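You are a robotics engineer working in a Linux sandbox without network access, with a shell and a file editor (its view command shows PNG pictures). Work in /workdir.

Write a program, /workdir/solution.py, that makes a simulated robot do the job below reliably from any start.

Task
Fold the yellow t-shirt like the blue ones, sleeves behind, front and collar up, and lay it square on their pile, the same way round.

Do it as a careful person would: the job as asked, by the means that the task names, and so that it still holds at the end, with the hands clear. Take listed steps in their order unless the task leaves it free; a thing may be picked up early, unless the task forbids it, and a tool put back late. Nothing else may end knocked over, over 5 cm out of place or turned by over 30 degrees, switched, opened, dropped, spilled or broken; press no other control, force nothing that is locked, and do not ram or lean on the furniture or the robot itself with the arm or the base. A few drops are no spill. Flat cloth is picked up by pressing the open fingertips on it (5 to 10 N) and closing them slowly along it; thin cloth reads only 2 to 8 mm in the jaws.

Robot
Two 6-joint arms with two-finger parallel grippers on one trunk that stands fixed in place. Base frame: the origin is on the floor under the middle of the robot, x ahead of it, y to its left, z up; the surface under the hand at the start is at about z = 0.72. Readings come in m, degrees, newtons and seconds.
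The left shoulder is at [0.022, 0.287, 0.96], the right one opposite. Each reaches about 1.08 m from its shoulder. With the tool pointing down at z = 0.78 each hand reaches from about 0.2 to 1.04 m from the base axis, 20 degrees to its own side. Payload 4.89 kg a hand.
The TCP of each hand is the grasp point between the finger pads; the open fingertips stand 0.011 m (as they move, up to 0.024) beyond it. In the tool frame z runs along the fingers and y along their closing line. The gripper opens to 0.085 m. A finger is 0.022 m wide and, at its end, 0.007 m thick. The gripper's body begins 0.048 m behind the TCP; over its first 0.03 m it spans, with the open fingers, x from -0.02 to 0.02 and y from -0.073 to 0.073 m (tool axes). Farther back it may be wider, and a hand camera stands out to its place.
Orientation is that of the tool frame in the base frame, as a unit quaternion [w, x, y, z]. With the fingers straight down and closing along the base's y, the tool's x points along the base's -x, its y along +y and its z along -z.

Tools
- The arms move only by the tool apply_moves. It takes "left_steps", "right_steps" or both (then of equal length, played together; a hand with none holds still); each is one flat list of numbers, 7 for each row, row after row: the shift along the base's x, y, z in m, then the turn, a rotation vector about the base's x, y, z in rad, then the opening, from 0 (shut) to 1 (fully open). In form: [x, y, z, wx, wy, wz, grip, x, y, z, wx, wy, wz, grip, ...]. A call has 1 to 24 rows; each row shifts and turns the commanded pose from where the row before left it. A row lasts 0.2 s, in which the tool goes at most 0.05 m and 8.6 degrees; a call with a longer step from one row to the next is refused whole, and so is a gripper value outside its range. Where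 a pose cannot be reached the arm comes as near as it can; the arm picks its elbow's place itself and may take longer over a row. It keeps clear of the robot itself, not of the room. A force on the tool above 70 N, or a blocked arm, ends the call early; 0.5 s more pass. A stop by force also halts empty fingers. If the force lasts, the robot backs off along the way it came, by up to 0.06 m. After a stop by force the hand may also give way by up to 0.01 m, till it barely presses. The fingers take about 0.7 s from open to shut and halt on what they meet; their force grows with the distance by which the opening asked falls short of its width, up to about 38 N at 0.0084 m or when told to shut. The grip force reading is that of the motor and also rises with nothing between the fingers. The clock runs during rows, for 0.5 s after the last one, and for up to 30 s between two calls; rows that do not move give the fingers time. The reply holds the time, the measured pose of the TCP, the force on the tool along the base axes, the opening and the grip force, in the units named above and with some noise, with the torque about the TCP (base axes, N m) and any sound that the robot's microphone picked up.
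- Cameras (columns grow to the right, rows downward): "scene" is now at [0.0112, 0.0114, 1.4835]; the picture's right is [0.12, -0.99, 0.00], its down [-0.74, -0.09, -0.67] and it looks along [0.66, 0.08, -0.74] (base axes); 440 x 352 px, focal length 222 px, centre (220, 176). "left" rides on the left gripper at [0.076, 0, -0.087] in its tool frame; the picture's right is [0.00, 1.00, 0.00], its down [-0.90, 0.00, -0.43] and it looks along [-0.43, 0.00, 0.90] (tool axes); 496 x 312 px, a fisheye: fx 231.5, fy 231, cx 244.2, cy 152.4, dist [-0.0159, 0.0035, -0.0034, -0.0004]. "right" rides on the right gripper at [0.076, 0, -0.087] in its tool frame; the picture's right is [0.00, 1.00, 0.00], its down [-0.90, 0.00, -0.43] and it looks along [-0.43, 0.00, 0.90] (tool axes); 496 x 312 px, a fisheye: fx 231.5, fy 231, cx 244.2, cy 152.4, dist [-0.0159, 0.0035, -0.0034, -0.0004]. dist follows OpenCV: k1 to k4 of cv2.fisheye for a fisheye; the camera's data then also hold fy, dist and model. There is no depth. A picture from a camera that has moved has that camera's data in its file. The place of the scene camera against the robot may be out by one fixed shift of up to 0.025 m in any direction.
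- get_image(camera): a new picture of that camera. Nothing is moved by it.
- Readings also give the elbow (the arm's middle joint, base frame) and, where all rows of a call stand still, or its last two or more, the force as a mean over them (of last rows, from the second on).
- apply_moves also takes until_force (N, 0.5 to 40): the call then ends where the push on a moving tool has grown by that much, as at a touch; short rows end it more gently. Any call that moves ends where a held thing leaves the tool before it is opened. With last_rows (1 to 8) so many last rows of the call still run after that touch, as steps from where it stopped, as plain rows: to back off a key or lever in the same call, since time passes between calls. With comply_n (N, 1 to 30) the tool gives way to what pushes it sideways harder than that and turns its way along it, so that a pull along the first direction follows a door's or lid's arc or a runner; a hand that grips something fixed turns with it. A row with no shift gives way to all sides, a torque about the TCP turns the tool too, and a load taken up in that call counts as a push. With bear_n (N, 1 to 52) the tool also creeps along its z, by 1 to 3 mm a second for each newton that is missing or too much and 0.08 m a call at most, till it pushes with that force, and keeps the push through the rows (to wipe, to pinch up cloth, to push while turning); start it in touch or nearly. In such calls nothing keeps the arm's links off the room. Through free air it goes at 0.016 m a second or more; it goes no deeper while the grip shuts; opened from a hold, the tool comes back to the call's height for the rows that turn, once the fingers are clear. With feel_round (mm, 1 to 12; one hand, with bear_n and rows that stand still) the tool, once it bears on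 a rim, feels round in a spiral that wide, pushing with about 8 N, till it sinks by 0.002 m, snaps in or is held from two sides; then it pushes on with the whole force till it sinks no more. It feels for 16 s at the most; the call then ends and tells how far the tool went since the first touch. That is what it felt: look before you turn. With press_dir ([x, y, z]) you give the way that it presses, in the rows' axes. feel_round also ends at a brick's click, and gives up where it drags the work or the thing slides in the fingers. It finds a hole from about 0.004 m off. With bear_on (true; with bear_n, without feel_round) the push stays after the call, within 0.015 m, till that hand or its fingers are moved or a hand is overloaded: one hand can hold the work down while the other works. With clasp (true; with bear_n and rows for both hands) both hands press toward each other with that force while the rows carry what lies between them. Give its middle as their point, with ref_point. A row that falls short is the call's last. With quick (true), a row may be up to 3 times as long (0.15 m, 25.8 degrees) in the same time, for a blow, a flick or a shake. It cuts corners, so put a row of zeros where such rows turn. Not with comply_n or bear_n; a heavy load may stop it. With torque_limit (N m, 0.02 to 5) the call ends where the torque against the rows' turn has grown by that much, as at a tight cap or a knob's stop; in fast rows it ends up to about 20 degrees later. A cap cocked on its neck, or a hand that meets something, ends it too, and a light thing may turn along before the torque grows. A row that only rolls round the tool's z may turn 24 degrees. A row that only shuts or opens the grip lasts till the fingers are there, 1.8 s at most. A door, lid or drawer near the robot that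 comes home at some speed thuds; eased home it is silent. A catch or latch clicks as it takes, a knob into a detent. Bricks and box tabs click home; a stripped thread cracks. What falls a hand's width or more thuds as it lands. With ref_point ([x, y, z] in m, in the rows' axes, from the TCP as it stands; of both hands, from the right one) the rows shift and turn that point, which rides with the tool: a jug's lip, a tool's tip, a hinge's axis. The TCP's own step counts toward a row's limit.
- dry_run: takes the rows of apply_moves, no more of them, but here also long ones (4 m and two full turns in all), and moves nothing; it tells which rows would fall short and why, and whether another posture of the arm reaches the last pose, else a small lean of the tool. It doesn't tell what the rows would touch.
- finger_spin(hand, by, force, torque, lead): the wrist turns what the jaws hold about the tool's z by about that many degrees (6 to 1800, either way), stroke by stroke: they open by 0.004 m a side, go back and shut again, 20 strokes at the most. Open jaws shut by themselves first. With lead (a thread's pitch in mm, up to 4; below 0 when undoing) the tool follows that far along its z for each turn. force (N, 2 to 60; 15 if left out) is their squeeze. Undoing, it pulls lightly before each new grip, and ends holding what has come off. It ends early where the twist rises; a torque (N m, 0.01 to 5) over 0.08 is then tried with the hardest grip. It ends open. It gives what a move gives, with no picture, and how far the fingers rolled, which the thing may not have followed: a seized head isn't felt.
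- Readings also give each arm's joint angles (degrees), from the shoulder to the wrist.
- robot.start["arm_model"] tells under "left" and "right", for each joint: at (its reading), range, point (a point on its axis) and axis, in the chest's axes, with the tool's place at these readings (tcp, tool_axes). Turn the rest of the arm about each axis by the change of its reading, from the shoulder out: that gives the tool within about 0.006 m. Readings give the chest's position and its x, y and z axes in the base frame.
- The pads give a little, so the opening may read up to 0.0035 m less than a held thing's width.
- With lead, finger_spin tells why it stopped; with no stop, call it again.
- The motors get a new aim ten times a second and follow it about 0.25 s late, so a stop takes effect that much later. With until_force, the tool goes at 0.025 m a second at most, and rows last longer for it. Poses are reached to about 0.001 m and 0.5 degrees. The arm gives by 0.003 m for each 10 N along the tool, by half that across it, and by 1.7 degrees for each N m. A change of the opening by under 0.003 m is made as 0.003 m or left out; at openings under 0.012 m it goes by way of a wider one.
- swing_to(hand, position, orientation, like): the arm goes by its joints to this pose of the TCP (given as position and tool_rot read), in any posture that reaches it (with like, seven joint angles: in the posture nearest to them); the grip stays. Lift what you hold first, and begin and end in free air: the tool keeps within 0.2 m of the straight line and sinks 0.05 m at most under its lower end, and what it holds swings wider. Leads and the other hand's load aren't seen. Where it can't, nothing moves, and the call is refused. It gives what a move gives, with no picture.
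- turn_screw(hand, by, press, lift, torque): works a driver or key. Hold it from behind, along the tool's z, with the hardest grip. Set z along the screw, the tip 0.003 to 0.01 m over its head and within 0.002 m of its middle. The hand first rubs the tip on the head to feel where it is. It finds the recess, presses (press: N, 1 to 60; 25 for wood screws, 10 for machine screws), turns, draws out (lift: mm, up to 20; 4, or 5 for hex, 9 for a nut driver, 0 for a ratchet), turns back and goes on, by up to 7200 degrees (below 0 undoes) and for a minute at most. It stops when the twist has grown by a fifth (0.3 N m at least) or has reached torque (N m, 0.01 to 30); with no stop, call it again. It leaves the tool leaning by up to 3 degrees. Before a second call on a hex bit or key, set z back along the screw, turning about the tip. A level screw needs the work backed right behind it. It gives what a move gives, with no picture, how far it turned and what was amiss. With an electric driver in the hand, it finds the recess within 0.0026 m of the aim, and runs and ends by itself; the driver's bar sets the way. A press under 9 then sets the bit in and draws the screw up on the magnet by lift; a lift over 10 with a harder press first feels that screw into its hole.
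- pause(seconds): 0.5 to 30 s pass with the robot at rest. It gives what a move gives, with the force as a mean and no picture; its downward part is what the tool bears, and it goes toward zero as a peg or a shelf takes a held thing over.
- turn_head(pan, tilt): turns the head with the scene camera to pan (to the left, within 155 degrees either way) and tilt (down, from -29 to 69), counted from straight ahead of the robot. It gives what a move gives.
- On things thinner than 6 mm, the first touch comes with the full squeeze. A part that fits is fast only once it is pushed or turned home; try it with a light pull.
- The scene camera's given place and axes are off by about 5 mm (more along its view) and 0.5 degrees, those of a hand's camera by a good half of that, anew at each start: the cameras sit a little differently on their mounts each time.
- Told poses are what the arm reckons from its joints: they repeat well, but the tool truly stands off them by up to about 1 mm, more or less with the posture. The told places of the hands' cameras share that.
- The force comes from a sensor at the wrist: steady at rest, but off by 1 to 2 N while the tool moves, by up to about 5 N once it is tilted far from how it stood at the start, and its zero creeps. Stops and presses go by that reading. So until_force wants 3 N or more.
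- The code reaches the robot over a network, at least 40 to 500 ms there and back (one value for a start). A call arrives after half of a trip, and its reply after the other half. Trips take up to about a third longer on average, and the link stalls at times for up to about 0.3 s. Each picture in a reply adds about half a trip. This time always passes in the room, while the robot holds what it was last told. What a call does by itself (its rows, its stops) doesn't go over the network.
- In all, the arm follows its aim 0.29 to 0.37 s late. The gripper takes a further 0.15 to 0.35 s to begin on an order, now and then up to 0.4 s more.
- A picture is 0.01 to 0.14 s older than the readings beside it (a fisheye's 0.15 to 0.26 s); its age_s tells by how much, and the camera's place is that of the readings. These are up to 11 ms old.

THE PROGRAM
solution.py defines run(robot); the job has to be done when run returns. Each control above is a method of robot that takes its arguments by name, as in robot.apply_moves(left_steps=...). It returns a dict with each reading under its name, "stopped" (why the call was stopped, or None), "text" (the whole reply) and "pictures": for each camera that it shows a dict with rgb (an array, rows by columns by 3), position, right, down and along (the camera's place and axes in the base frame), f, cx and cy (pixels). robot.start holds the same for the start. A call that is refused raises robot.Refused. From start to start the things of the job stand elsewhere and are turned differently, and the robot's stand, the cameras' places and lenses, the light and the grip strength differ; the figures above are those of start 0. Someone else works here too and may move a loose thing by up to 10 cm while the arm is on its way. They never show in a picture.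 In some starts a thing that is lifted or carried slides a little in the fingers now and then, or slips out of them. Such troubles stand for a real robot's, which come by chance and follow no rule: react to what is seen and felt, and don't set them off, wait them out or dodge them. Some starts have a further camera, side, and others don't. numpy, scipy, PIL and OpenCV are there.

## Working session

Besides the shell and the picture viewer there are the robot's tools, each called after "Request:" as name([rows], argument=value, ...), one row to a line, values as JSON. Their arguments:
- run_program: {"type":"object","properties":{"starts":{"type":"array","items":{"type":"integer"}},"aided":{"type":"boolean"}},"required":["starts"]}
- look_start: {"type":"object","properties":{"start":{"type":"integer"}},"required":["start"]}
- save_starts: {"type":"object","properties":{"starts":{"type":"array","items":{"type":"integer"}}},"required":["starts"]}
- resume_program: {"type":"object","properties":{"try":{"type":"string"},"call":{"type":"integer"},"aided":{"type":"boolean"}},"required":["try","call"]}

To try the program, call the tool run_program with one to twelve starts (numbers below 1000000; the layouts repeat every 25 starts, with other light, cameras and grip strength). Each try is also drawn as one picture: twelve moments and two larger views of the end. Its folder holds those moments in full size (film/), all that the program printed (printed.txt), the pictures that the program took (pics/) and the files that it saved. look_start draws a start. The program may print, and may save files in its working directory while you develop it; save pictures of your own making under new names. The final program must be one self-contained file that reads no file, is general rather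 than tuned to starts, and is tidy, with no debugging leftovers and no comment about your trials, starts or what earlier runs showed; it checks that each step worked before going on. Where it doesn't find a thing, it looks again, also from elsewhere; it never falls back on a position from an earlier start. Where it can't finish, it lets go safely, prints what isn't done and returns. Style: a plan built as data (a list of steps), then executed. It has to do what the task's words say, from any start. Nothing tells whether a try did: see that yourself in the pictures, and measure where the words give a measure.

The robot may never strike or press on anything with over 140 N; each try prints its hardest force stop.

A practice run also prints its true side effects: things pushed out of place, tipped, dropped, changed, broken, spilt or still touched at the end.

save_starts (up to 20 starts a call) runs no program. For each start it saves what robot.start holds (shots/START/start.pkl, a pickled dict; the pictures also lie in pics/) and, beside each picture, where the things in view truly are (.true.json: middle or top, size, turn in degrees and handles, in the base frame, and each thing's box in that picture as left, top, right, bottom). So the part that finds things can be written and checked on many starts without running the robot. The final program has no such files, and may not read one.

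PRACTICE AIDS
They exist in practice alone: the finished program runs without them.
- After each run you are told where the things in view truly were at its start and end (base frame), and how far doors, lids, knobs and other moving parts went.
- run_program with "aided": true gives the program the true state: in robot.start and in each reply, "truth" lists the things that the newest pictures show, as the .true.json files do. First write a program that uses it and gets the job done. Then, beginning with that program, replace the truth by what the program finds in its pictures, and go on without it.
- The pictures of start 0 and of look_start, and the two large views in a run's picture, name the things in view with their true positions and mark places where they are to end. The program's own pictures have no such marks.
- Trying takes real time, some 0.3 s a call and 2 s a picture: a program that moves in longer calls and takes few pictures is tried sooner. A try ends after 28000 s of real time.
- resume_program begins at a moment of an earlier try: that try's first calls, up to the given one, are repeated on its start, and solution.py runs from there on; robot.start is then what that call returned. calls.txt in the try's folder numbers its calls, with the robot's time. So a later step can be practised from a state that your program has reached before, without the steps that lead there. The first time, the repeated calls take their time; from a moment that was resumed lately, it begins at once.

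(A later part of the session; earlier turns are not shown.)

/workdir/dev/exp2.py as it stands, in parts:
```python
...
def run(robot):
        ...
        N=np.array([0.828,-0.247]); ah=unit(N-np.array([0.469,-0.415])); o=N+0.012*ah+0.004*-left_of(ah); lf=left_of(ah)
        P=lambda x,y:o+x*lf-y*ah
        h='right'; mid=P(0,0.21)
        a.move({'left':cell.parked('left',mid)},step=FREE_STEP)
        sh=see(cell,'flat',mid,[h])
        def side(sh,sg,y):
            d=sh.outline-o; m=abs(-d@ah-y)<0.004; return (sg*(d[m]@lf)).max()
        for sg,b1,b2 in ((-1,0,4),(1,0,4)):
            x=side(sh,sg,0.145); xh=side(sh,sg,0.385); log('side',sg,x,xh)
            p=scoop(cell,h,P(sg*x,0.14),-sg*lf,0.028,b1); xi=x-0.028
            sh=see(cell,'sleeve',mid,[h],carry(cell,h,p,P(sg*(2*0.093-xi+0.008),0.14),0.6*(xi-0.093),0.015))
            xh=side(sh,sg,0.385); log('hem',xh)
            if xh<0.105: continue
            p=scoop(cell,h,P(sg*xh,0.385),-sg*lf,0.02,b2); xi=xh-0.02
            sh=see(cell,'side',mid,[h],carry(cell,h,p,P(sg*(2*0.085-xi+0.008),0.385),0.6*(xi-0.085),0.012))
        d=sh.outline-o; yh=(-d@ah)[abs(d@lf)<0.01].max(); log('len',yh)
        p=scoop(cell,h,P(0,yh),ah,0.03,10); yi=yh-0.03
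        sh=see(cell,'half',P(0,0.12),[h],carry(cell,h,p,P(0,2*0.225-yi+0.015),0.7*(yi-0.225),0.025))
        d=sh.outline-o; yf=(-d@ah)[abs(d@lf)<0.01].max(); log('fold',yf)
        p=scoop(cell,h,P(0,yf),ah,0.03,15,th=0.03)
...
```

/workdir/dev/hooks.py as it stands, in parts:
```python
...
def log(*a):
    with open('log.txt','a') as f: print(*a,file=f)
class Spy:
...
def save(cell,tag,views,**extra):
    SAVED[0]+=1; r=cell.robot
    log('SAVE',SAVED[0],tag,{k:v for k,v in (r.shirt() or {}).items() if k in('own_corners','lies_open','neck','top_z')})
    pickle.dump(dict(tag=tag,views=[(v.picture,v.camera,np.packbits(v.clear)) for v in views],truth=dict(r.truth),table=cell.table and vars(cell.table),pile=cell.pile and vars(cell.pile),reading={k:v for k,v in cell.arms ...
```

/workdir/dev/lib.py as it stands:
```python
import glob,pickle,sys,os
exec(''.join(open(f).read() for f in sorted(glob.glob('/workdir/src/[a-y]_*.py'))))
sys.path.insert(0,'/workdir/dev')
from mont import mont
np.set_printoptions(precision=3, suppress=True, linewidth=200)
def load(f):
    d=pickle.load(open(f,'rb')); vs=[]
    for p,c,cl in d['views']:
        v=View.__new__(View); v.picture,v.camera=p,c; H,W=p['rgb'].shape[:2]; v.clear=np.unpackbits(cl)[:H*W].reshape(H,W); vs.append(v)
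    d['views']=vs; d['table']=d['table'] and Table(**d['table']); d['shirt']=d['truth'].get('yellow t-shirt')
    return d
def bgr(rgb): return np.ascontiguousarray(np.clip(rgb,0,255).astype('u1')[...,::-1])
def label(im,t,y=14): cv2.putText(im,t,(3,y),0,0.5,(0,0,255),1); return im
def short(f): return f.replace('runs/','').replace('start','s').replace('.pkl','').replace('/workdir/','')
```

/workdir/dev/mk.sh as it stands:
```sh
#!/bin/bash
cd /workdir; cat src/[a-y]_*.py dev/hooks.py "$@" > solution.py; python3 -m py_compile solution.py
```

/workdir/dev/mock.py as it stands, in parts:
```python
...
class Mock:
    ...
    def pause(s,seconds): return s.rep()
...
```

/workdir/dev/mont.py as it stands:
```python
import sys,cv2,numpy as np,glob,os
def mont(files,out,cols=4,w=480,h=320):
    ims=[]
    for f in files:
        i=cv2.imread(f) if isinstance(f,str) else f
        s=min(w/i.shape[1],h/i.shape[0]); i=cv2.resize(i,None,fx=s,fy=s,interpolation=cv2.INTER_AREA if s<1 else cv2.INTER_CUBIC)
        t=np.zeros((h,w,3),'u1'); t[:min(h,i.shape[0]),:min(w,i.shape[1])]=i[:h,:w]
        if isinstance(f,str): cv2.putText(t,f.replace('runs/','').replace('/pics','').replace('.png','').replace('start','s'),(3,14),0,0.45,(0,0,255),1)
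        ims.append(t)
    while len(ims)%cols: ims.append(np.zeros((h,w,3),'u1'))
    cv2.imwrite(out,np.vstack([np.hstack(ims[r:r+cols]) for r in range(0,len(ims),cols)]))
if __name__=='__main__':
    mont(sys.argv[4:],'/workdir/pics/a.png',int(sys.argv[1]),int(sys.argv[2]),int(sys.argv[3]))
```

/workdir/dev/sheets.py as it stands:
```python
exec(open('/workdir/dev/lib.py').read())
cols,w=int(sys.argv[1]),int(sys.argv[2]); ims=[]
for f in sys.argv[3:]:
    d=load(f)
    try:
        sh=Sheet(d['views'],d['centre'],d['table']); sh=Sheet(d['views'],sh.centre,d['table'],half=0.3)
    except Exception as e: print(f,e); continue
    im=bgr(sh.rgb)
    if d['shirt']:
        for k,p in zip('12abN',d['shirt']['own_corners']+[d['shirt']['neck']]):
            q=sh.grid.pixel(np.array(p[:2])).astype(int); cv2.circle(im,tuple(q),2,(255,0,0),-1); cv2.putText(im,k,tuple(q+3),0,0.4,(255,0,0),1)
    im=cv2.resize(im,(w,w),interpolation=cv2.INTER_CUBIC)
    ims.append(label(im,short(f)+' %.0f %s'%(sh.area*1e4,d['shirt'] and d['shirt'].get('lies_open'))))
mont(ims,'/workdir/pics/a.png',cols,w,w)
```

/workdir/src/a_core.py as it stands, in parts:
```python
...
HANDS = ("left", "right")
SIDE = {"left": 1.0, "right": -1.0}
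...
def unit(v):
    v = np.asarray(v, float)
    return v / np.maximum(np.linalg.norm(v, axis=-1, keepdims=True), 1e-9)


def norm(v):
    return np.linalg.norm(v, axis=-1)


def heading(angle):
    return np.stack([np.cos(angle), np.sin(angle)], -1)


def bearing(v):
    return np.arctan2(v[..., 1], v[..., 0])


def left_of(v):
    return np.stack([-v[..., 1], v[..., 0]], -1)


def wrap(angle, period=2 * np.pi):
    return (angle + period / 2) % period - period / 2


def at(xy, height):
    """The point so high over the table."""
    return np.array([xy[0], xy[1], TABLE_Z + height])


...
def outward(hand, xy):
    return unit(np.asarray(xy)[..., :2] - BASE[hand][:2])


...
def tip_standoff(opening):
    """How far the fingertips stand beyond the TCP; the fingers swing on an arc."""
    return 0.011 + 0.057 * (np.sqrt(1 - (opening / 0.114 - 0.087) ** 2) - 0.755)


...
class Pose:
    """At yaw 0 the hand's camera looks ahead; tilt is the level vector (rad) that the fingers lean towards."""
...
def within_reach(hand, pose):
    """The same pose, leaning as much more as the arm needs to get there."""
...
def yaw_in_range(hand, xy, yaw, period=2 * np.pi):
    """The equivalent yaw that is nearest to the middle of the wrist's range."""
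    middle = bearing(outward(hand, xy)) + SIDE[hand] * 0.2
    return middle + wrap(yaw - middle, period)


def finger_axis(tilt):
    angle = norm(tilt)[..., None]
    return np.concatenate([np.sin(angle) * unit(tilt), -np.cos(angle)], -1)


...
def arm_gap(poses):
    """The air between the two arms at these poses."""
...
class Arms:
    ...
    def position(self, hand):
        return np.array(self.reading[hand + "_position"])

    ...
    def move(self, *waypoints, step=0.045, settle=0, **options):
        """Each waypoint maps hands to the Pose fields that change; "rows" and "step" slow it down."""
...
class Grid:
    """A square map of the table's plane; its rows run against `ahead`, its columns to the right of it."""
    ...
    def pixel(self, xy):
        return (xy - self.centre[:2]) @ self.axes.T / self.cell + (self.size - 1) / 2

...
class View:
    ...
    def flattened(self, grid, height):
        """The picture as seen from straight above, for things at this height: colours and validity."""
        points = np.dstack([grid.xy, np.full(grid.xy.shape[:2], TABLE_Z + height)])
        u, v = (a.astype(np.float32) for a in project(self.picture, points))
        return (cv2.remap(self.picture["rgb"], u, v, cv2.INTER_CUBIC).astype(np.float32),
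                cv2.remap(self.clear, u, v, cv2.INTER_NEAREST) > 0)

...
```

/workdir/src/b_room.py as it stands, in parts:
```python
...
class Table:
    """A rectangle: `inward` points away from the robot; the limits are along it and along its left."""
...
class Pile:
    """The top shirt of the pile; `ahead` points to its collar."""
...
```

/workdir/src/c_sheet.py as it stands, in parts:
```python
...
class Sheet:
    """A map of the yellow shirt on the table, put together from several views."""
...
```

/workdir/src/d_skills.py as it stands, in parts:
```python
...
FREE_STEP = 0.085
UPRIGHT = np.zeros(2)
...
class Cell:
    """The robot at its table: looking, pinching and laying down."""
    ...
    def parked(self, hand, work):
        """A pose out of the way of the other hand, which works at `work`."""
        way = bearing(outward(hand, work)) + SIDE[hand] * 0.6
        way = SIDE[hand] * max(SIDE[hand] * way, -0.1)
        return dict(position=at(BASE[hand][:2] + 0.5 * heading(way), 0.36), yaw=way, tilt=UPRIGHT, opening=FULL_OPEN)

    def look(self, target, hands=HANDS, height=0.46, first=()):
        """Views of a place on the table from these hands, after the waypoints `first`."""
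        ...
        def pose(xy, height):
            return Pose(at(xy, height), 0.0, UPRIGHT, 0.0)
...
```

```bash
cd /workdir; cat > dev/expbase.py <<'EOF'
def see(cell,tag,target,hands=HANDS,first=(),height=0.47):
    v=cell.look(target,hands,height,first); save(cell,tag,v,centre=target); cell.sheet=Sheet(v,target,cell.table); return cell.sheet
def scoop(cell,G,th=0.015,push=0.002,base=0.0):
    """G: hand -> dict(edge,across,bite,beta,clear,side(tilt vec),yaw)"""
    a=cell.arms; S={}
    for h,g in G.items():
        w0=g['bite']+g.get('clear',0.012); inner=g['edge']+g['bite']*g['across']; b=np.radians(g.get('beta',0))
        tilt=b*g['across']+g.get('side',UPRIGHT); yaw=g.get('yaw',yaw_in_range(h,g['edge'],bearing(g['across'])+np.pi/2,np.pi))
        def tcp(w,z,inner=inner,g=g,b=b,tilt=tilt): return at(inner-w/2*g['across'],base+z+w/2*np.sin(b)+0.011*np.sin(norm(g.get('side',UPRIGHT))))-tip_standoff(w)*finger_axis(tilt)
        S[h]=dict(w0=w0,inner=inner,tilt=tilt,yaw=yaw,tcp=tcp)
    a.move({h:dict(position=s['tcp'](s['w0'],th+0.06),yaw=s['yaw'],tilt=s['tilt'],opening=s['w0']) for h,s in S.items()},{'rows':1},{**{h:dict(position=s['tcp'](s['w0'],th)) for h,s in S.items()},'step':0.032},step=FREE_STEP)
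    for h,s in S.items():
        a.move({h:dict(position=s['tcp'](s['w0'],-0.005))},step=0.02,until_force=4.5)
        s['z']=a.position(h)[2]-s['tcp'](s['w0'],0)[2]; log('touch at',round(s['z'],4))
    a.move(*[{h:dict(position=s['tcp'](f*s['w0'],s['z']-push),opening=f*s['w0']) for h,s in S.items()} for f in (.8,.6,.4,.3,0)])
    if any(a.reading[h+'_opening']>0.016 for h in S): a.reading=cell.robot.pause(seconds=0.5)
    log('PINCH',[(a.reading[h+'_opening'],a.reading[h+'_force']) for h in S])
    return {h:s['inner'] for h,s in S.items()}
def carry(cell,M,peak,end,flat=1.0,lean=0.0):
    a=cell.arms; pts=[]; t0={h:a.pose[h].tilt for h in M}
    n=max(5,int(max(norm(p1-p0) for p0,p1 in M.values())/0.03))
    for i in range(1,n+1):
        s=i/n; f=0.25*(1-np.cos(np.pi*s))+0.5*s; pt={}
        for h,(p0,p1) in M.items():
            u=unit(p1-p0); tilt=t0[h]-s*(t0[h]@u+np.radians(lean))*u
            pt[h]=dict(position=at(p0+f*(p1-p0),max(peak,0.02)*abs(np.sin(np.pi*s))**flat+end*s+0.005*(1-s))-0.024*finger_axis(tilt),tilt=tilt)
        pts.append(pt)
    a.move(*pts); log('carried',[a.reading[h+'_opening'] for h in M])
    return release(cell,{h:unit(p1-p0) for h,(p0,p1) in M.items()})
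def release(cell,U):
    p={h:cell.arms.pose[h].position for h in U}
    return [{h:dict(opening=0.03) for h in U},{h:dict(position=p[h]+[*(0.01*u),0.02]) for h,u in U.items()},{h:dict(position=p[h]+[*(0.01*u),0.07]) for h,u in U.items()}]
def run(robot):
    robot=Spy(robot); cell=Cell(robot)
    cell.table=Table(np.array([0.706,-0.708]),0.480,1.225,-0.80,0.598); cell.pile=Pile(np.array([.148,-.877]),heading(np.radians(-59)),.189,.229,.042)
    try: body(cell,cell.arms,robot)
    except Exception:
        log(traceback.format_exc()); print(traceback.format_exc().splitlines()[-1])
    print('wall',round(time.time()-robot.t0))
EOF
cat > dev/exp3.py <<'EOF'
def body(cell,a,robot):
    N=np.array([0.828,-0.247]); ah=unit(N-np.array([0.469,-0.415])); o=N+0.012*ah+0.004*-left_of(ah); lf=left_of(ah)
    P=lambda x,y:o+x*lf-y*ah
    h='right'; mid=P(0,0.25)
    a.move({'left':cell.parked('left',mid)},step=FREE_STEP)
    sh=see(cell,'flat',mid,[h])
    def side(sh,sg,y):
        d=sh.outline-o; m=abs(-d@ah-y)<0.004; return (sg*(d[m]@lf)).max()
    def top(sh,x):
        d=sh.outline-o; m=abs(d@lf-x)<0.004; return (-d[m]@ah).min()
    for sg in (-1,1):
        x=0.205; y=top(sh,sg*x); ac=unit(-0.9*ah-0.45*sg*lf); log('sleeve top',y)
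        p=scoop(cell,{h:dict(edge=P(sg*x,y),across=ac,bite=0.025)})[h]; xi=sg*(p-o)@lf; yi=-(p-o)@ah
        sh=see(cell,'sleeve',mid,[h],carry(cell,{h:(p,P(sg*(2*0.09-xi+0.006),yi))},0.5*(xi-0.09),0.012))
        xh=side(sh,sg,0.385); log('hem',xh,[round(side(sh,sg,y),3) for y in (0.05,0.1,0.15,0.2,0.3)])
        if xh<0.105: continue
        p=scoop(cell,{h:dict(edge=P(sg*xh,0.385),across=-sg*lf,bite=0.02,beta=2)})[h]; xi=xh-0.02
        sh=see(cell,'side',mid,[h],carry(cell,{h:(p,P(sg*(2*0.085-xi+0.006),0.385))},0.5*(xi-0.085),0.010))
        log([round(side(sh,sg,y),3) for y in (0.05,0.1,0.15,0.2,0.3,0.385)])
    G={}
    for hand,sg in (('left',1),('right',-1)):
        G[hand]=dict(edge=P(sg*0.075,top(sh,sg*0.075)),across=-ah,bite=0.035,beta=3,side=-sg*lf*0.2,yaw=yaw_in_range(hand,o,bearing(sg*lf)))
    a.move({'right':dict(position=at(P(-0.15,0.05),0.2),yaw=G['right']['yaw'],tilt=G['right']['side'])},step=FREE_STEP)
    p=scoop(cell,G,th=0.025)
    M={k:(v,v-2*(0.222+(v-o)@ah)*ah+0.015*ah) for k,v in p.items()}
    first=carry(cell,M,0.055,0.015,flat=0.5)
    see(cell,'packet',P(0,0.33),[h],first+[{'left':cell.parked('left',mid)}],height=0.36)
EOF
dev/mk.sh dev/expbase.py dev/exp3.py; cat > /tmp/g.py <<'EOF'
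exec(open('/workdir/dev/lib.py').read())
N=np.array([0.828,-0.247]); ah=unit(N-np.array([0.469,-0.415])); o=N+0.012*ah; lf=left_of(ah)
for y in (0.04,0.2,0.39):
  for l in (0,0.1,0.2,0.3):
    ps={h:Pose(at(o+sg*(0.075+0.024*l)*lf-y*ah,0.03),0,-sg*lf*l,0) for h,sg in SIDE.items()}
    print(y,l,round(arm_gap(ps),3),[within_reach(h,p).tilt for h,p in ps.items()],[wrap(bearing(sg*lf)-bearing(outward(h,ps[h].position))-sg*.2) for h,sg in SIDE.items()])
EOF
python3 /tmp/g.py
```

```text
0.04 0 0.007 [array([ 0.113, -0.097]), array([0., 0.])] [np.float64(2.518443079425829), np.float64(-1.052875976024489)]
0.04 0.1 0.017 [array([ 0.076, -0.119]), array([-0.042,  0.091])] [np.float64(2.517389184771581), np.float64(-1.0499561242761732)]
0.04 0.2 0.029 [array([ 0.085, -0.181]), array([-0.085,  0.181])] [np.float64(2.516330348386802), np.float64(-1.047041927984007)]
0.04 0.3 0.044 [array([ 0.127, -0.272]), array([-0.127,  0.272])] [np.float64(2.515266537823), np.float64(-1.04413342008636)]
0.2 0 -0.0 [array([ 0., -0.]), array([0., 0.])] [np.float64(2.6842833306475367), np.float64(-0.9734068658101558)]
0.2 0.1 0.015 [array([ 0.042, -0.091]), array([-0.042,  0.091])] [np.float64(2.683590409805497), np.float64(-0.9698995149669076)]
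0.2 0.2 0.029 [array([ 0.085, -0.181]), array([-0.085,  0.181])] [np.float64(2.6828938307278705), np.float64(-0.9664025611769693)]
0.2 0.3 0.044 [array([ 0.127, -0.272]), array([-0.127,  0.272])] [np.float64(2.682193565049195), np.float64(-0.9629160434230752)]
0.39 0 -0.02 [array([ 0., -0.]), array([0., 0.])] [np.float64(2.9007883152765723), np.float64(-0.8131232931719463)]
0.39 0.1 0.015 [array([ 0.042, -0.091]), array([-0.042,  0.091])] [np.float64(2.900673534059285), np.float64(-0.8087156319734974)]
0.39 0.2 0.029 [array([ 0.085, -0.181]), array([-0.085,  0.181])] [np.float64(2.9005581056325767), np.float64(-0.8043323083533611)]
0.39 0.3 0.044 [array([ 0.127, -0.272]), array([-0.127,  0.272])] [np.float64(2.9004420245100047), np.float64(-0.7999732883366875)]
```

```bash
cd /workdir; sed -i 's/side=-sg\*lf\*0.2,yaw=yaw_in_range(hand,o,bearing(sg\*lf))/side=-sg*lf*0.22,yaw=yaw_in_range(hand,o,bearing(-lf))/' dev/exp3.py; dev/mk.sh dev/expbase.py dev/exp3.py; python3 -c "
import pickle;d=pickle.load(open('shots/0/start.pkl','rb'))
for h in('left','right'):
  m=d['arm_model'][h]; print([(j['at'],j['range']) for j in (m['joints'] if isinstance(m,dict) else m)])"
```

```text
Traceback (most recent call last):
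  File "<string>", line 4, in <module>
    m=d['arm_model'][h]; print([(j['at'],j['range']) for j in (m['joints'] if isinstance(m,dict) else m)])
                                                               ~^^^^^^^^^^
KeyError: 'joints'
```

Request:
resume_program(try="009_start9", call=43, aided=true)

```text
start 9: the program ran to its end; ended at 184 s after 35 calls; force stops 0; side effects: none; picture: runs/012_start9/film.png
truly, at the start (base frame, m): yellow t-shirt middle [0.36, -0.562, 0.745], its own corners (two of the hem, then the upper outer ends) [[0.313, -0.514, 0.722], [0.341, -0.578, 0.747], [0.403, -0.491, 0.721], [0.289, -0.599, 0.721]], the middle of its top edge [0.461, -0.564, 0.721], 21% lying open
truly, at the end (base frame, m): yellow t-shirt middle [0.561, -0.377, 0.74], its own corners (two of the hem, then the upper outer ends) [[0.469, -0.37, 0.756], [0.463, -0.475, 0.744], [0.564, -0.383, 0.745], [0.634, -0.311, 0.761]], the middle of its top edge [0.587, -0.446, 0.751], 27% lying open
wall 361
```

```bash
cd /workdir; grep -v '^  ' runs/012_start9/log.txt | grep -v -e '^SAVE' -e ' pic ' -e 'see/look' | sed 's/np.float64//g' | cut -c1-170; python3 dev/sheets.py 3 520 runs/012_start9/v*.pkl
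```

```text
1 110.3 body l[0.557 0.37  1.079] F[-0.1  0.5  0.2] o85.1 
sleeve top 0.08855526238516434
4 115.8 body/scoop r[ 0.841 -0.469  0.758] F[-0.4  0.7  0.9] o36.9 
5 117.7 body/scoop r[ 0.841 -0.469  0.746] F[0.2 0.3 1.8] o36.9 stopped in row 2 (right hand): the force on the tool changed by as much as was asked; the 
touch at 0.0023
6 119.8 body/scoop r[ 0.823 -0.468  0.747] F[1.3 0.7 4.4] o2.7 
PINCH [(0.0027, [1.3, 0.7, 4.4])]
7 122.0 body/carry r[ 0.737 -0.285  0.754] F[-0.1 -0.2  2. ] o2.7 
carried [0.0027]
hem 0.14351680547608142 [(0.063), (0.072), (0.078), (0.082), (0.107)]
10 128.6 body/scoop r[ 0.552 -0.536  0.759] F[0.1 0.6 0.6] o32.3 
11 130.4 body/scoop r[ 0.552 -0.536  0.746] F[0.3 0.2 3.7] o32.3 stopped in row 2 (right hand): the force on the tool changed by as much as was asked; the 
touch at 0.0014
12 132.4 body/scoop r[ 0.545 -0.522  0.747] F[ 0.9 -1.5  6.9] o2.7 
PINCH [(0.0027, [0.9, -1.5, 6.9])]
13 134.4 body/carry r[ 0.514 -0.456  0.752] F[ 0.5 -0.5  4.1] o2.7 
carried [0.0027]
[(0.062), (0.073), (0.079), (0.086), (0.098), (0.092)]
sleeve top 0.0749516302303427
16 140.6 body/scoop r[ 0.682 -0.097  0.759] F[0.2 0.  0.7] o37.2 
17 142.5 body/scoop r[ 0.682 -0.096  0.745] F[-0.3  0.5  2.8] o37.2 stopped in row 2 (right hand): the force on the tool changed by as much as was asked; the 
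touch at 0.002
18 144.5 body/scoop r[ 0.67  -0.112  0.746] F[0.6 1.7 4.9] o3.0 
PINCH [(0.003, [0.6, 1.7, 4.9])]
19 146.7 body/carry r[ 0.755 -0.293  0.755] F[0.  1.2 3.3] o3.0 
carried [0.003]
hem 0.15624750426191783 [(0.058), (0.065), (0.069), (0.076), (0.101)]
22 152.5 body/scoop r[ 0.428 -0.27   0.76 ] F[ 1.2 -0.2  0.1] o31.9 
23 154.5 body/scoop r[ 0.427 -0.271  0.744] F[ 0.6 -0.4  1.1] o31.9 stopped in row 2 (right hand): the force on the tool changed by as much as was asked; the 
touch at -0.0002
24 157.3 body/scoop r[ 0.433 -0.284  0.746] F[-1.8 -0.1  1. ] o1.9 
PINCH [(0.0019, [-1.8, -0.1, 1.0])]
25 159.2 body/carry r[ 0.476 -0.373  0.751] F[-0.4  0.8  2.7] o1.9 
carried [0.0019]
[(0.059), (0.065), (0.07), (0.078), (0.087), (0.08)]
28 164.7 body r[ 0.859 -0.403  0.92 ] F[-0.3  0.2  1. ] o85.1 
29 167.9 body/scoop l[ 0.647 -0.248  0.769] F[-0.2  0.5  0.6] o46.7 r[ 0.844 -0.332  0.769] F[-0.5  0.3  0.3] o47.1 
30 170.2 body/scoop l[ 0.65  -0.247  0.744] F[-0.5  0.1  2.8] o46.7 stopped in row 2 (left hand): the force on the tool changed by as much as was asked; the c
touch at -0.0008
31 172.5 body/scoop r[ 0.844 -0.333  0.745] F[-1.   0.2  1.5] o47.1 stopped in row 2 (right hand): the force on the tool changed by as much as was asked; the 
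touch at -0.0
32 175.5 body/scoop l[ 0.627 -0.257  0.746] F[0.4 0.7 5.4] o3.0 r[ 0.822 -0.342  0.747] F[-0.2  1.7  6.1] o4.2 
PINCH [(0.003, [0.4, 0.7, 5.4]), (0.0042, [-0.2, 1.7, 6.1])]
33 178.7 body/carry l[ 0.598 -0.271  0.756] F[-1.  -0.4  1.2] o3.0 r[ 0.539 -0.475  0.757] F[1.3 1.9 3.6] o4.2 
carried [0.003, 0.0042]
```

View /workdir/pics/a.png

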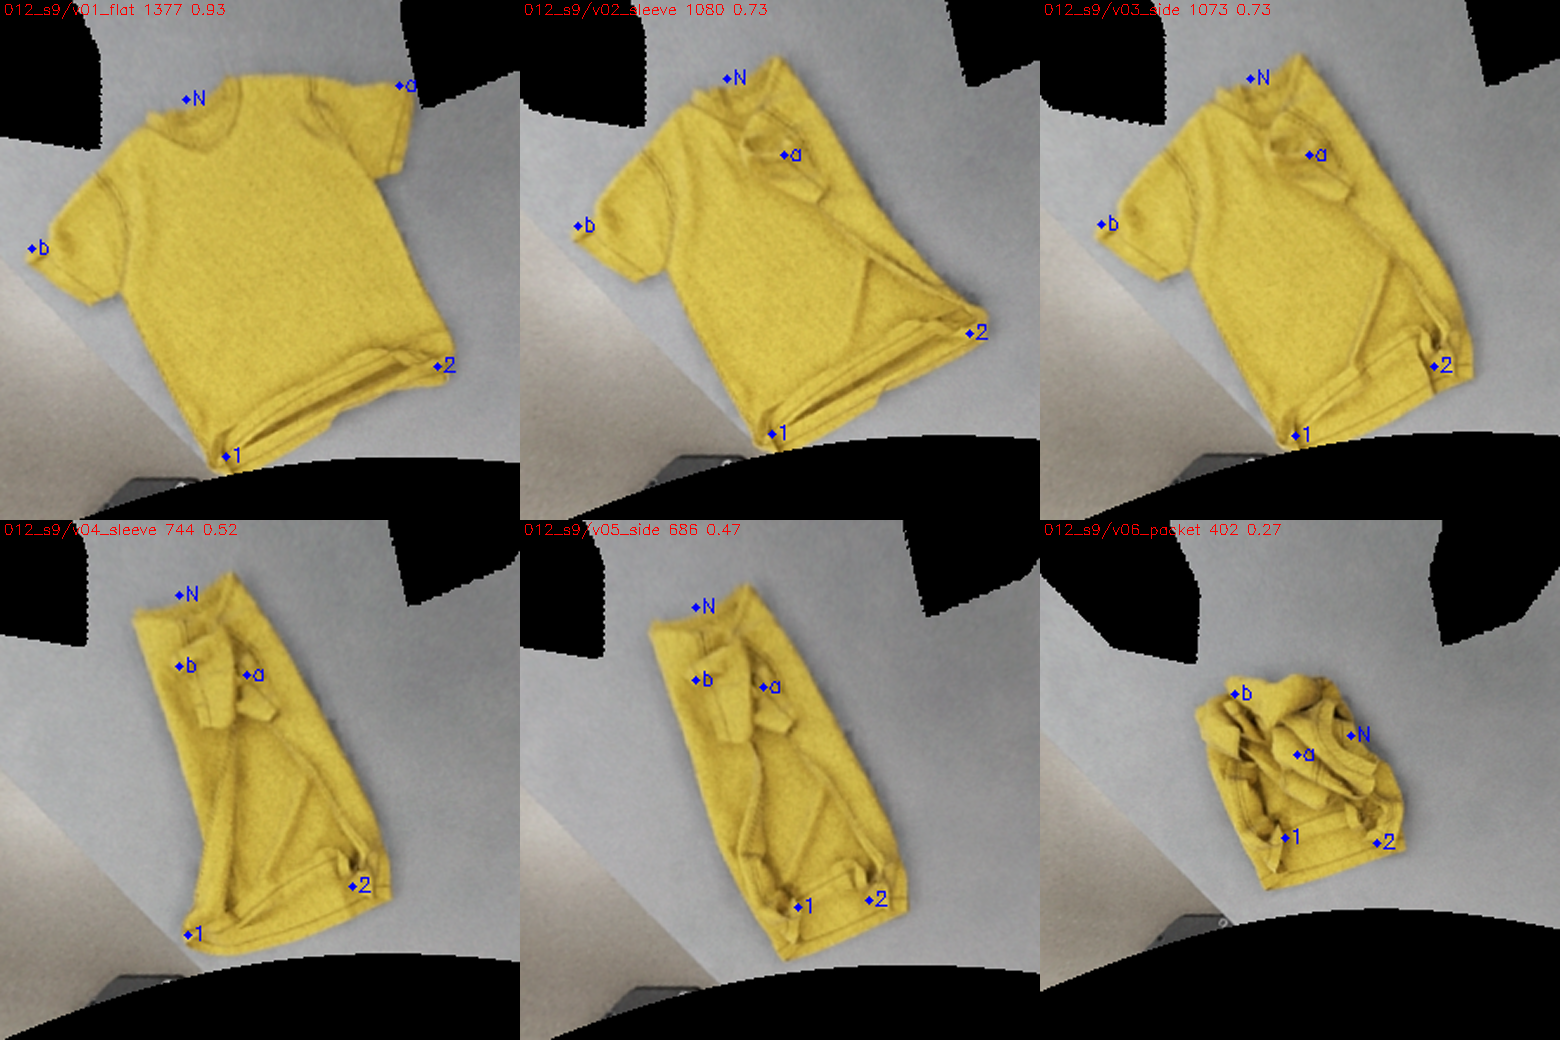

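```bash
cd /workdir; cat > /tmp/m.py <<'EOF'
exec(open('/workdir/dev/lib.py').read())
N=np.array([0.828,-0.247]); ah=unit(N-np.array([0.469,-0.415])); o=N+0.012*ah+0.004*-left_of(ah); lf=left_of(ah)
ims=[]
for f in sys.argv[1:]:
    d=load(f); g=Grid(o-0.21*ah,0.25,0.0008,tuple(ah)); v=d['views'][0]
    rgb,valid=v.flattened(g,0.01); im=bgr((rgb-60)*1.5)
    for x in (-0.095,0,0.095): cv2.line(im,tuple(g.pixel(o+x*lf).astype(int)),tuple(g.pixel(o+x*lf-.45*ah).astype(int)),(255,0,0),1)
    for y in (0,.1,.2,.3,.4): cv2.line(im,tuple(g.pixel(o+.12*lf-y*ah).astype(int)),tuple(g.pixel(o+.13*lf-y*ah).astype(int)),(255,0,0),1)
    ims.append(label(im[:,110:-110].copy(),short(f)))
mont(ims,'pics/a.png',4,405,625)
EOF
python3 /tmp/m.py runs/010_start9/v04* runs/011_start9/v04* runs/011_start9/v05* runs/012_start9/v05*; python3 -c "
import pickle;d=pickle.load(open('shots/0/start.pkl','rb'));print(d['arm_model']['left'])" | cut -c1-1200
```

```text
{'at': [15.76, 7.22, 0.0, 93.67, 100.85, 89.99, 15.78], 'range': [[-170.0, 170.0], [-95.0, 112.0], [0.0, 0.0], [2.0, 164.0], [-66.0, 273.0], [-170.0, 170.0], [-175.0, 175.0]], 'point': [[0.06, 0.42, 0.0], [0.0225, 0.2872, 0.0], [0.0225, 0.2872, 0.0], [0.1095, 0.3987, 0.4216], [0.48, 0.2942, 0.3476], [0.4455, 0.172, 0.3476], [0.5417, 0.1448, 0.2475]], 'axis': [[0.0, 0.0, -1.0], [0.2716, 0.9624, 0.0], [0.0, 0.0, 0.0], [0.2716, 0.9624, 0.0], [-0.2716, -0.9624, 0.0], [0.9624, -0.2716, -0.0007], [0.0008, 0.0, 1.0]], 'slides': [False, False, False, False, False, False, False], 'tcp': [0.5416, 0.1448, 0.1054], 'tool_axes': [[-1.0, -0.0003, 0.0008], [-0.0003, 1.0, 0.0], [-0.0008, 0.0, -1.0]]}
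```

View /workdir/pics/a.png

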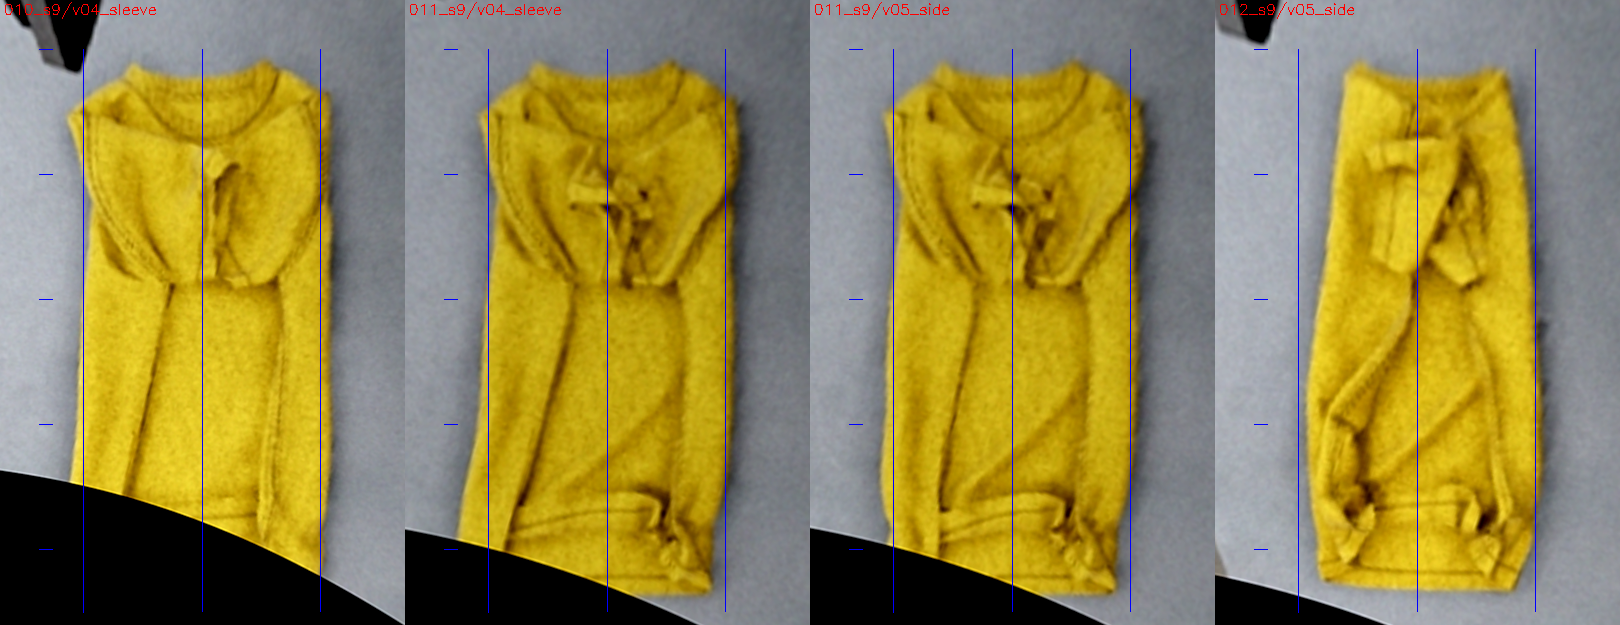

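```bash
cd /workdir; cp /tmp/m.py dev/strip.py; python3 - <<'EOF'
s=open('/workdir/dev/exp3.py').read()
a=s.index("        x=0.205"); b=s.index("        xh=side")
s=s[:a]+"""        x=side(sh,sg,0.145)
        p=scoop(cell,{h:dict(edge=P(sg*x,0.14),across=-sg*lf,bite=0.026,beta=4)})[h]; xi=sg*(p-o)@lf; yi=-(p-o)@ah
        sh=see(cell,'sleeve',mid,[h],carry(cell,{h:(p,P(sg*(2*0.087-xi+0.006),yi+0.008))},0.55*(xi-0.09),0.012,lean=22))
"""+s[b:]
s=s.replace("0.010))","0.010,lean=22))").replace("xh<0.105","xh<0.098").replace("first=carry(cell,M,0.055,0.015,flat=0.5)","first=carry(cell,M,0.06,0.015,flat=0.5,lean=22)").replace("0.075","0.072")
s=s.replace("return (-d[m]@ah).min()","return min(0.04,(-d[m]@ah).min())")
open('/workdir/dev/exp3.py','w').write(s)
s=open('/workdir/dev/expbase.py').read()
s=s.replace("[*(0.01*u),0.02]","[*(0.035*u),0.004]").replace("[*(0.01*u),0.07]","[*(0.045*u),0.05]")
open('/workdir/dev/expbase.py','w').write(s)
EOF
dev/mk.sh dev/expbase.py dev/exp3.py
```

```text
(no output)
```

Request:
resume_program(try="009_start9", call=43, aided=true)

```text
start 9: the program ran to its end; ended at 184 s after 35 calls; force stops 0; side effects: none; picture: runs/013_start9/film.png
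truly, at the start (base frame, m): yellow t-shirt middle [0.36, -0.562, 0.745], its own corners (two of the hem, then the upper outer ends) [[0.313, -0.514, 0.722], [0.341, -0.578, 0.747], [0.403, -0.491, 0.721], [0.289, -0.599, 0.721]], the middle of its top edge [0.461, -0.564, 0.721], 21% lying open
truly, at the end (base frame, m): yellow t-shirt middle [0.529, -0.396, 0.732], its own corners (two of the hem, then the upper outer ends) [[0.391, -0.369, 0.727], [0.432, -0.483, 0.73], [0.551, -0.388, 0.73], [0.545, -0.425, 0.725]], the middle of its top edge [0.466, -0.404, 0.747], 31% lying open
wall 388
```

```bash
cd /workdir; grep -v '^  ' runs/013_start9/log.txt | grep -e PINCH -e carried -e '^hem' -e '^\[' -e Setback| sed 's/np.float64//g' | cut -c1-170; python3 dev/strip.py runs/013_start9/v0[3-9]*.pkl; tail -2 runs/013_start9/calls.txt
```

```text
PINCH [(0.003, [0.5, -1.6, 7.4])]
carried [0.003]
hem 0.1489511941373362 [(0.091), (0.091), (0.089), (0.094), (0.114)]
PINCH [(0.0027, [1.0, -1.5, 7.2])]
carried [0.0027]
[(0.092), (0.092), (0.092), (0.095), (0.094), (0.08)]
PINCH [(0.0027, [0.6, 2.6, 6.9])]
carried [0.0027]
hem 0.1186710025345599 [(0.09), (0.076), (0.084), (0.091), (0.103)]
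PINCH [(0.0046, [0.1, 2.7, 9.2])]
carried [0.0046]
[(0.09), (0.076), (0.083), (0.089), (0.092), (0.08)]
PINCH [(0.0053, [2.1, 1.0, 7.3]), (0.003, [-0.4, 0.3, 9.5])]
carried [0.0019, 0.0027]
77 183.3 s apply_moves
78 183.7 s get_image
```

View /workdir/pics/a.png

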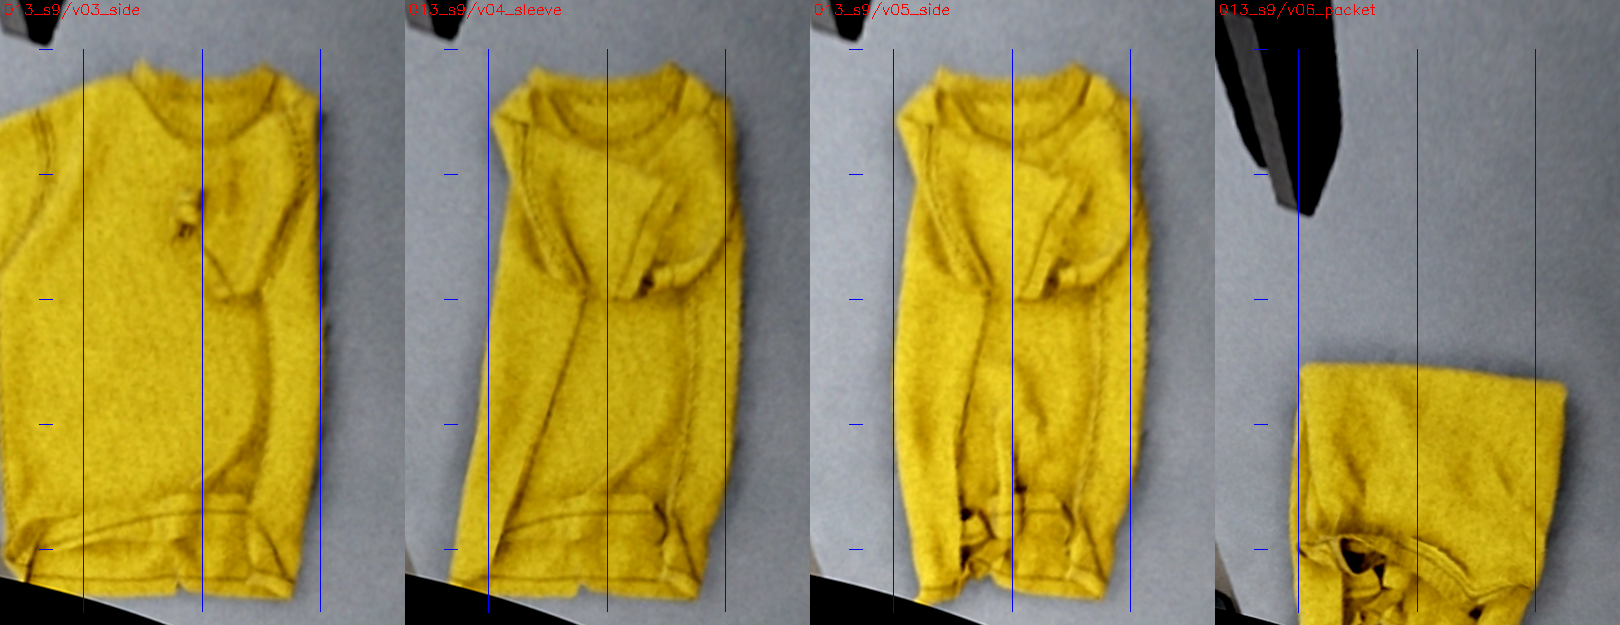

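```bash
cd /workdir; cat > dev/exp4.py <<'EOF'
def body(cell,a,robot):
    N=np.array([0.828,-0.247]); ah=unit(N-np.array([0.469,-0.415])); o=N+0.012*ah+0.004*-left_of(ah); lf=left_of(ah); o=o-0.006*lf
    P=lambda x,y:o+x*lf-y*ah
    h='right'; mid=P(0,0.25)
    G={}
    for hand,sg in (('left',1),('right',-1)):
        G[hand]=dict(edge=P(sg*0.078,0.028),across=-ah,bite=0.03,beta=5,side=-sg*lf*0.2,yaw=yaw_in_range(hand,o,bearing(-lf)))
    a.move({'right':dict(position=at(P(-0.15,0.05),0.2),yaw=G['right']['yaw'],tilt=G['right']['side'])},step=FREE_STEP)
    p=scoop(cell,G,th=0.025)
    M={k:(v,v-2*(0.232+(v-o)@ah)*ah+0.012*ah) for k,v in p.items()}
    first=carry(cell,M,0.145,0.02,lean=25)
    see(cell,'packet',P(0,0.33),[h],first+[{'left':cell.parked('left',mid)}],height=0.36)
EOF
dev/mk.sh dev/expbase.py dev/exp4.py; sed -n 68,73p runs/013_start9/calls.txt; sed -i 's/g=Grid(o-0.21\*ah,0.25/g=Grid(o-float(os.environ.get("Y",0.21))*ah,0.25/' dev/strip.py
```

```text
68 159.1 s apply_moves
69 161.9 s apply_moves
70 162.3 s get_image
71 164.6 s apply_moves
72 167.9 s apply_moves
73 170.3 s apply_moves
```

Request:
resume_program(try="013_start9", call=70, aided=true)

```text
start 9: the program ran to its end; ended at 181 s after 7 calls; force stops 0; side effects: child tee is still touched; picture: runs/014_start9/film.png
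truly, at the start (base frame, m): yellow t-shirt middle [0.36, -0.562, 0.745], its own corners (two of the hem, then the upper outer ends) [[0.313, -0.514, 0.722], [0.341, -0.578, 0.747], [0.403, -0.491, 0.721], [0.289, -0.599, 0.721]], the middle of its top edge [0.461, -0.564, 0.721], 21% lying open
truly, at the end (base frame, m): yellow t-shirt middle [0.557, -0.385, 0.735], its own corners (two of the hem, then the upper outer ends) [[0.436, -0.368, 0.731], [0.489, -0.476, 0.723], [0.55, -0.406, 0.725], [0.597, -0.36, 0.727]], the middle of its top edge [0.471, -0.408, 0.742], 28% lying open
<run_path>.Setback: the left hand did not get where it was sent
wall 94
```

```bash
cd /workdir; grep -v '^  ' runs/014_start9/log.txt | grep -e PINCH -e carried -e '^hem' -e '^\[' -e Setback| sed 's/np.float64//g' | cut -c1-170; Y=0.33 python3 dev/strip.py runs/013_start9/v06*.pkl runs/014_start9/v*.pkl; tail -2 runs/014_start9/calls.txt
```

```text
PINCH [(0.0015, [1.6, 1.0, 6.6]), (0.0049, [1.2, 0.9, 7.9])]
carried [0.0015, 0.0046]
<run_path>.Setback: the left hand did not get where it was sent
76 179.3 s apply_moves
77 180.7 s apply_movesTraceback (most recent call last):
  File "/workdir/dev/strip.py", line 5, in <module>
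    d=load(f); g=Grid(o-float(os.environ.get("Y",0.21))*ah,0.25,0.0008,tuple(ah)); v=d['views'][0]
  File "<string>", line 7, in load
FileNotFoundError: [Errno 2] No such file or directory: 'runs/014_start9/v*.pkl'
```

View /workdir/pics/a.png

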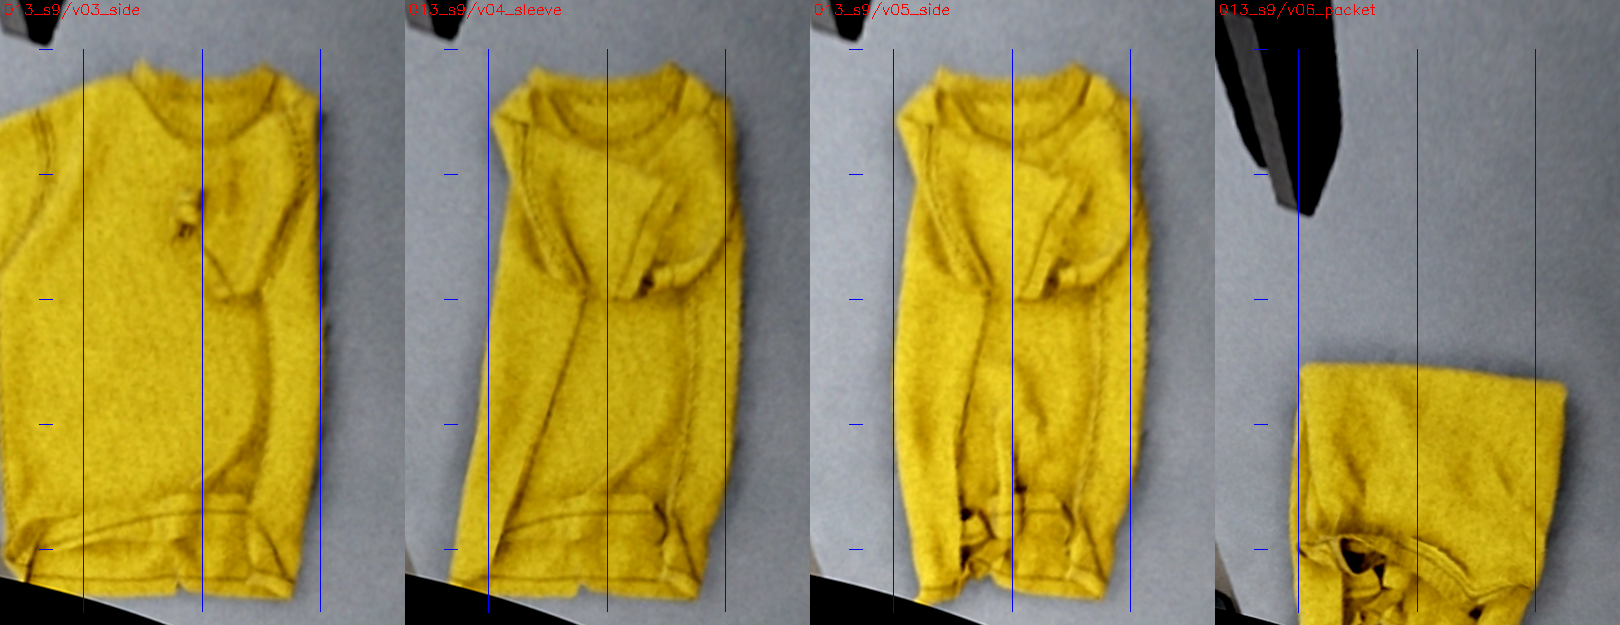

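```bash
cd /workdir; grep -v '^  ' runs/014_start9/log.txt | cut -c1-420; ls runs/014_start9/film
```

```text
1 164.5 body r[ 0.861 -0.408  0.92 ] F[0.  0.  1.1] o85.1 
2 167.8 body/scoop l[ 0.777 -0.191  0.771] F[0.  0.5 0.7] o41.4 r[ 0.847 -0.341  0.771] F[-0.3  0.   0.9] o42.6 
3 170.2 body/scoop l[ 0.776 -0.191  0.745] F[0.  0.1 1.3] o41.4 stopped in row 2 (left hand): the force on the tool changed by as much as was asked; the c
touch at -0.0008
4 172.5 body/scoop r[ 0.846 -0.341  0.746] F[-1.1 -0.5  2.2] o42.6 stopped in row 2 (right hand): the force on the tool changed by as much as was asked; the 
touch at -0.0002
5 175.2 body/scoop l[ 0.758 -0.199  0.747] F[1.6 1.  6.6] o1.5 r[ 0.829 -0.349  0.748] F[1.2 0.9 7.9] o4.9 
PINCH [(0.0015, [1.6, 1.0, 6.6]), (0.0049, [1.2, 0.9, 7.9])]
6 179.3 body/carry l[ 0.441 -0.348  0.759] F[-0.3 -0.7  1. ] o1.5 r[ 0.511 -0.498  0.759] F[0.3 0.7 0.9] o4.6 
carried [0.0015, 0.0046]
7 180.7 body/see/look l[ 0.425 -0.355  0.762] F[-0.4 -0.5  1.3] o29.6 r[ 0.486 -0.509  0.764] F[-0.7 -0.7  0.3] o30.4  left hand out of reach, approached as far as the arm can: row 2 (row 2: the arm would meet the other arm; short by 0.016 m and 0.0 degrees) right hand out of reach, approached as far as the arm can: row 2 (row 2: the arm would meet the other arm; short by 0.006 m and 0.0 degrees)
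Traceback (most recent call last):
<run_path>.Setback: the left hand did not get where it was sent

00_107s.png
01_115s.png
02_123s.png
03_123s.png
04_131s.png
05_138s.png
06_145s.png
07_153s.png
08_162s.png
09_162s.png
10_173s.png
11_181s.png
```

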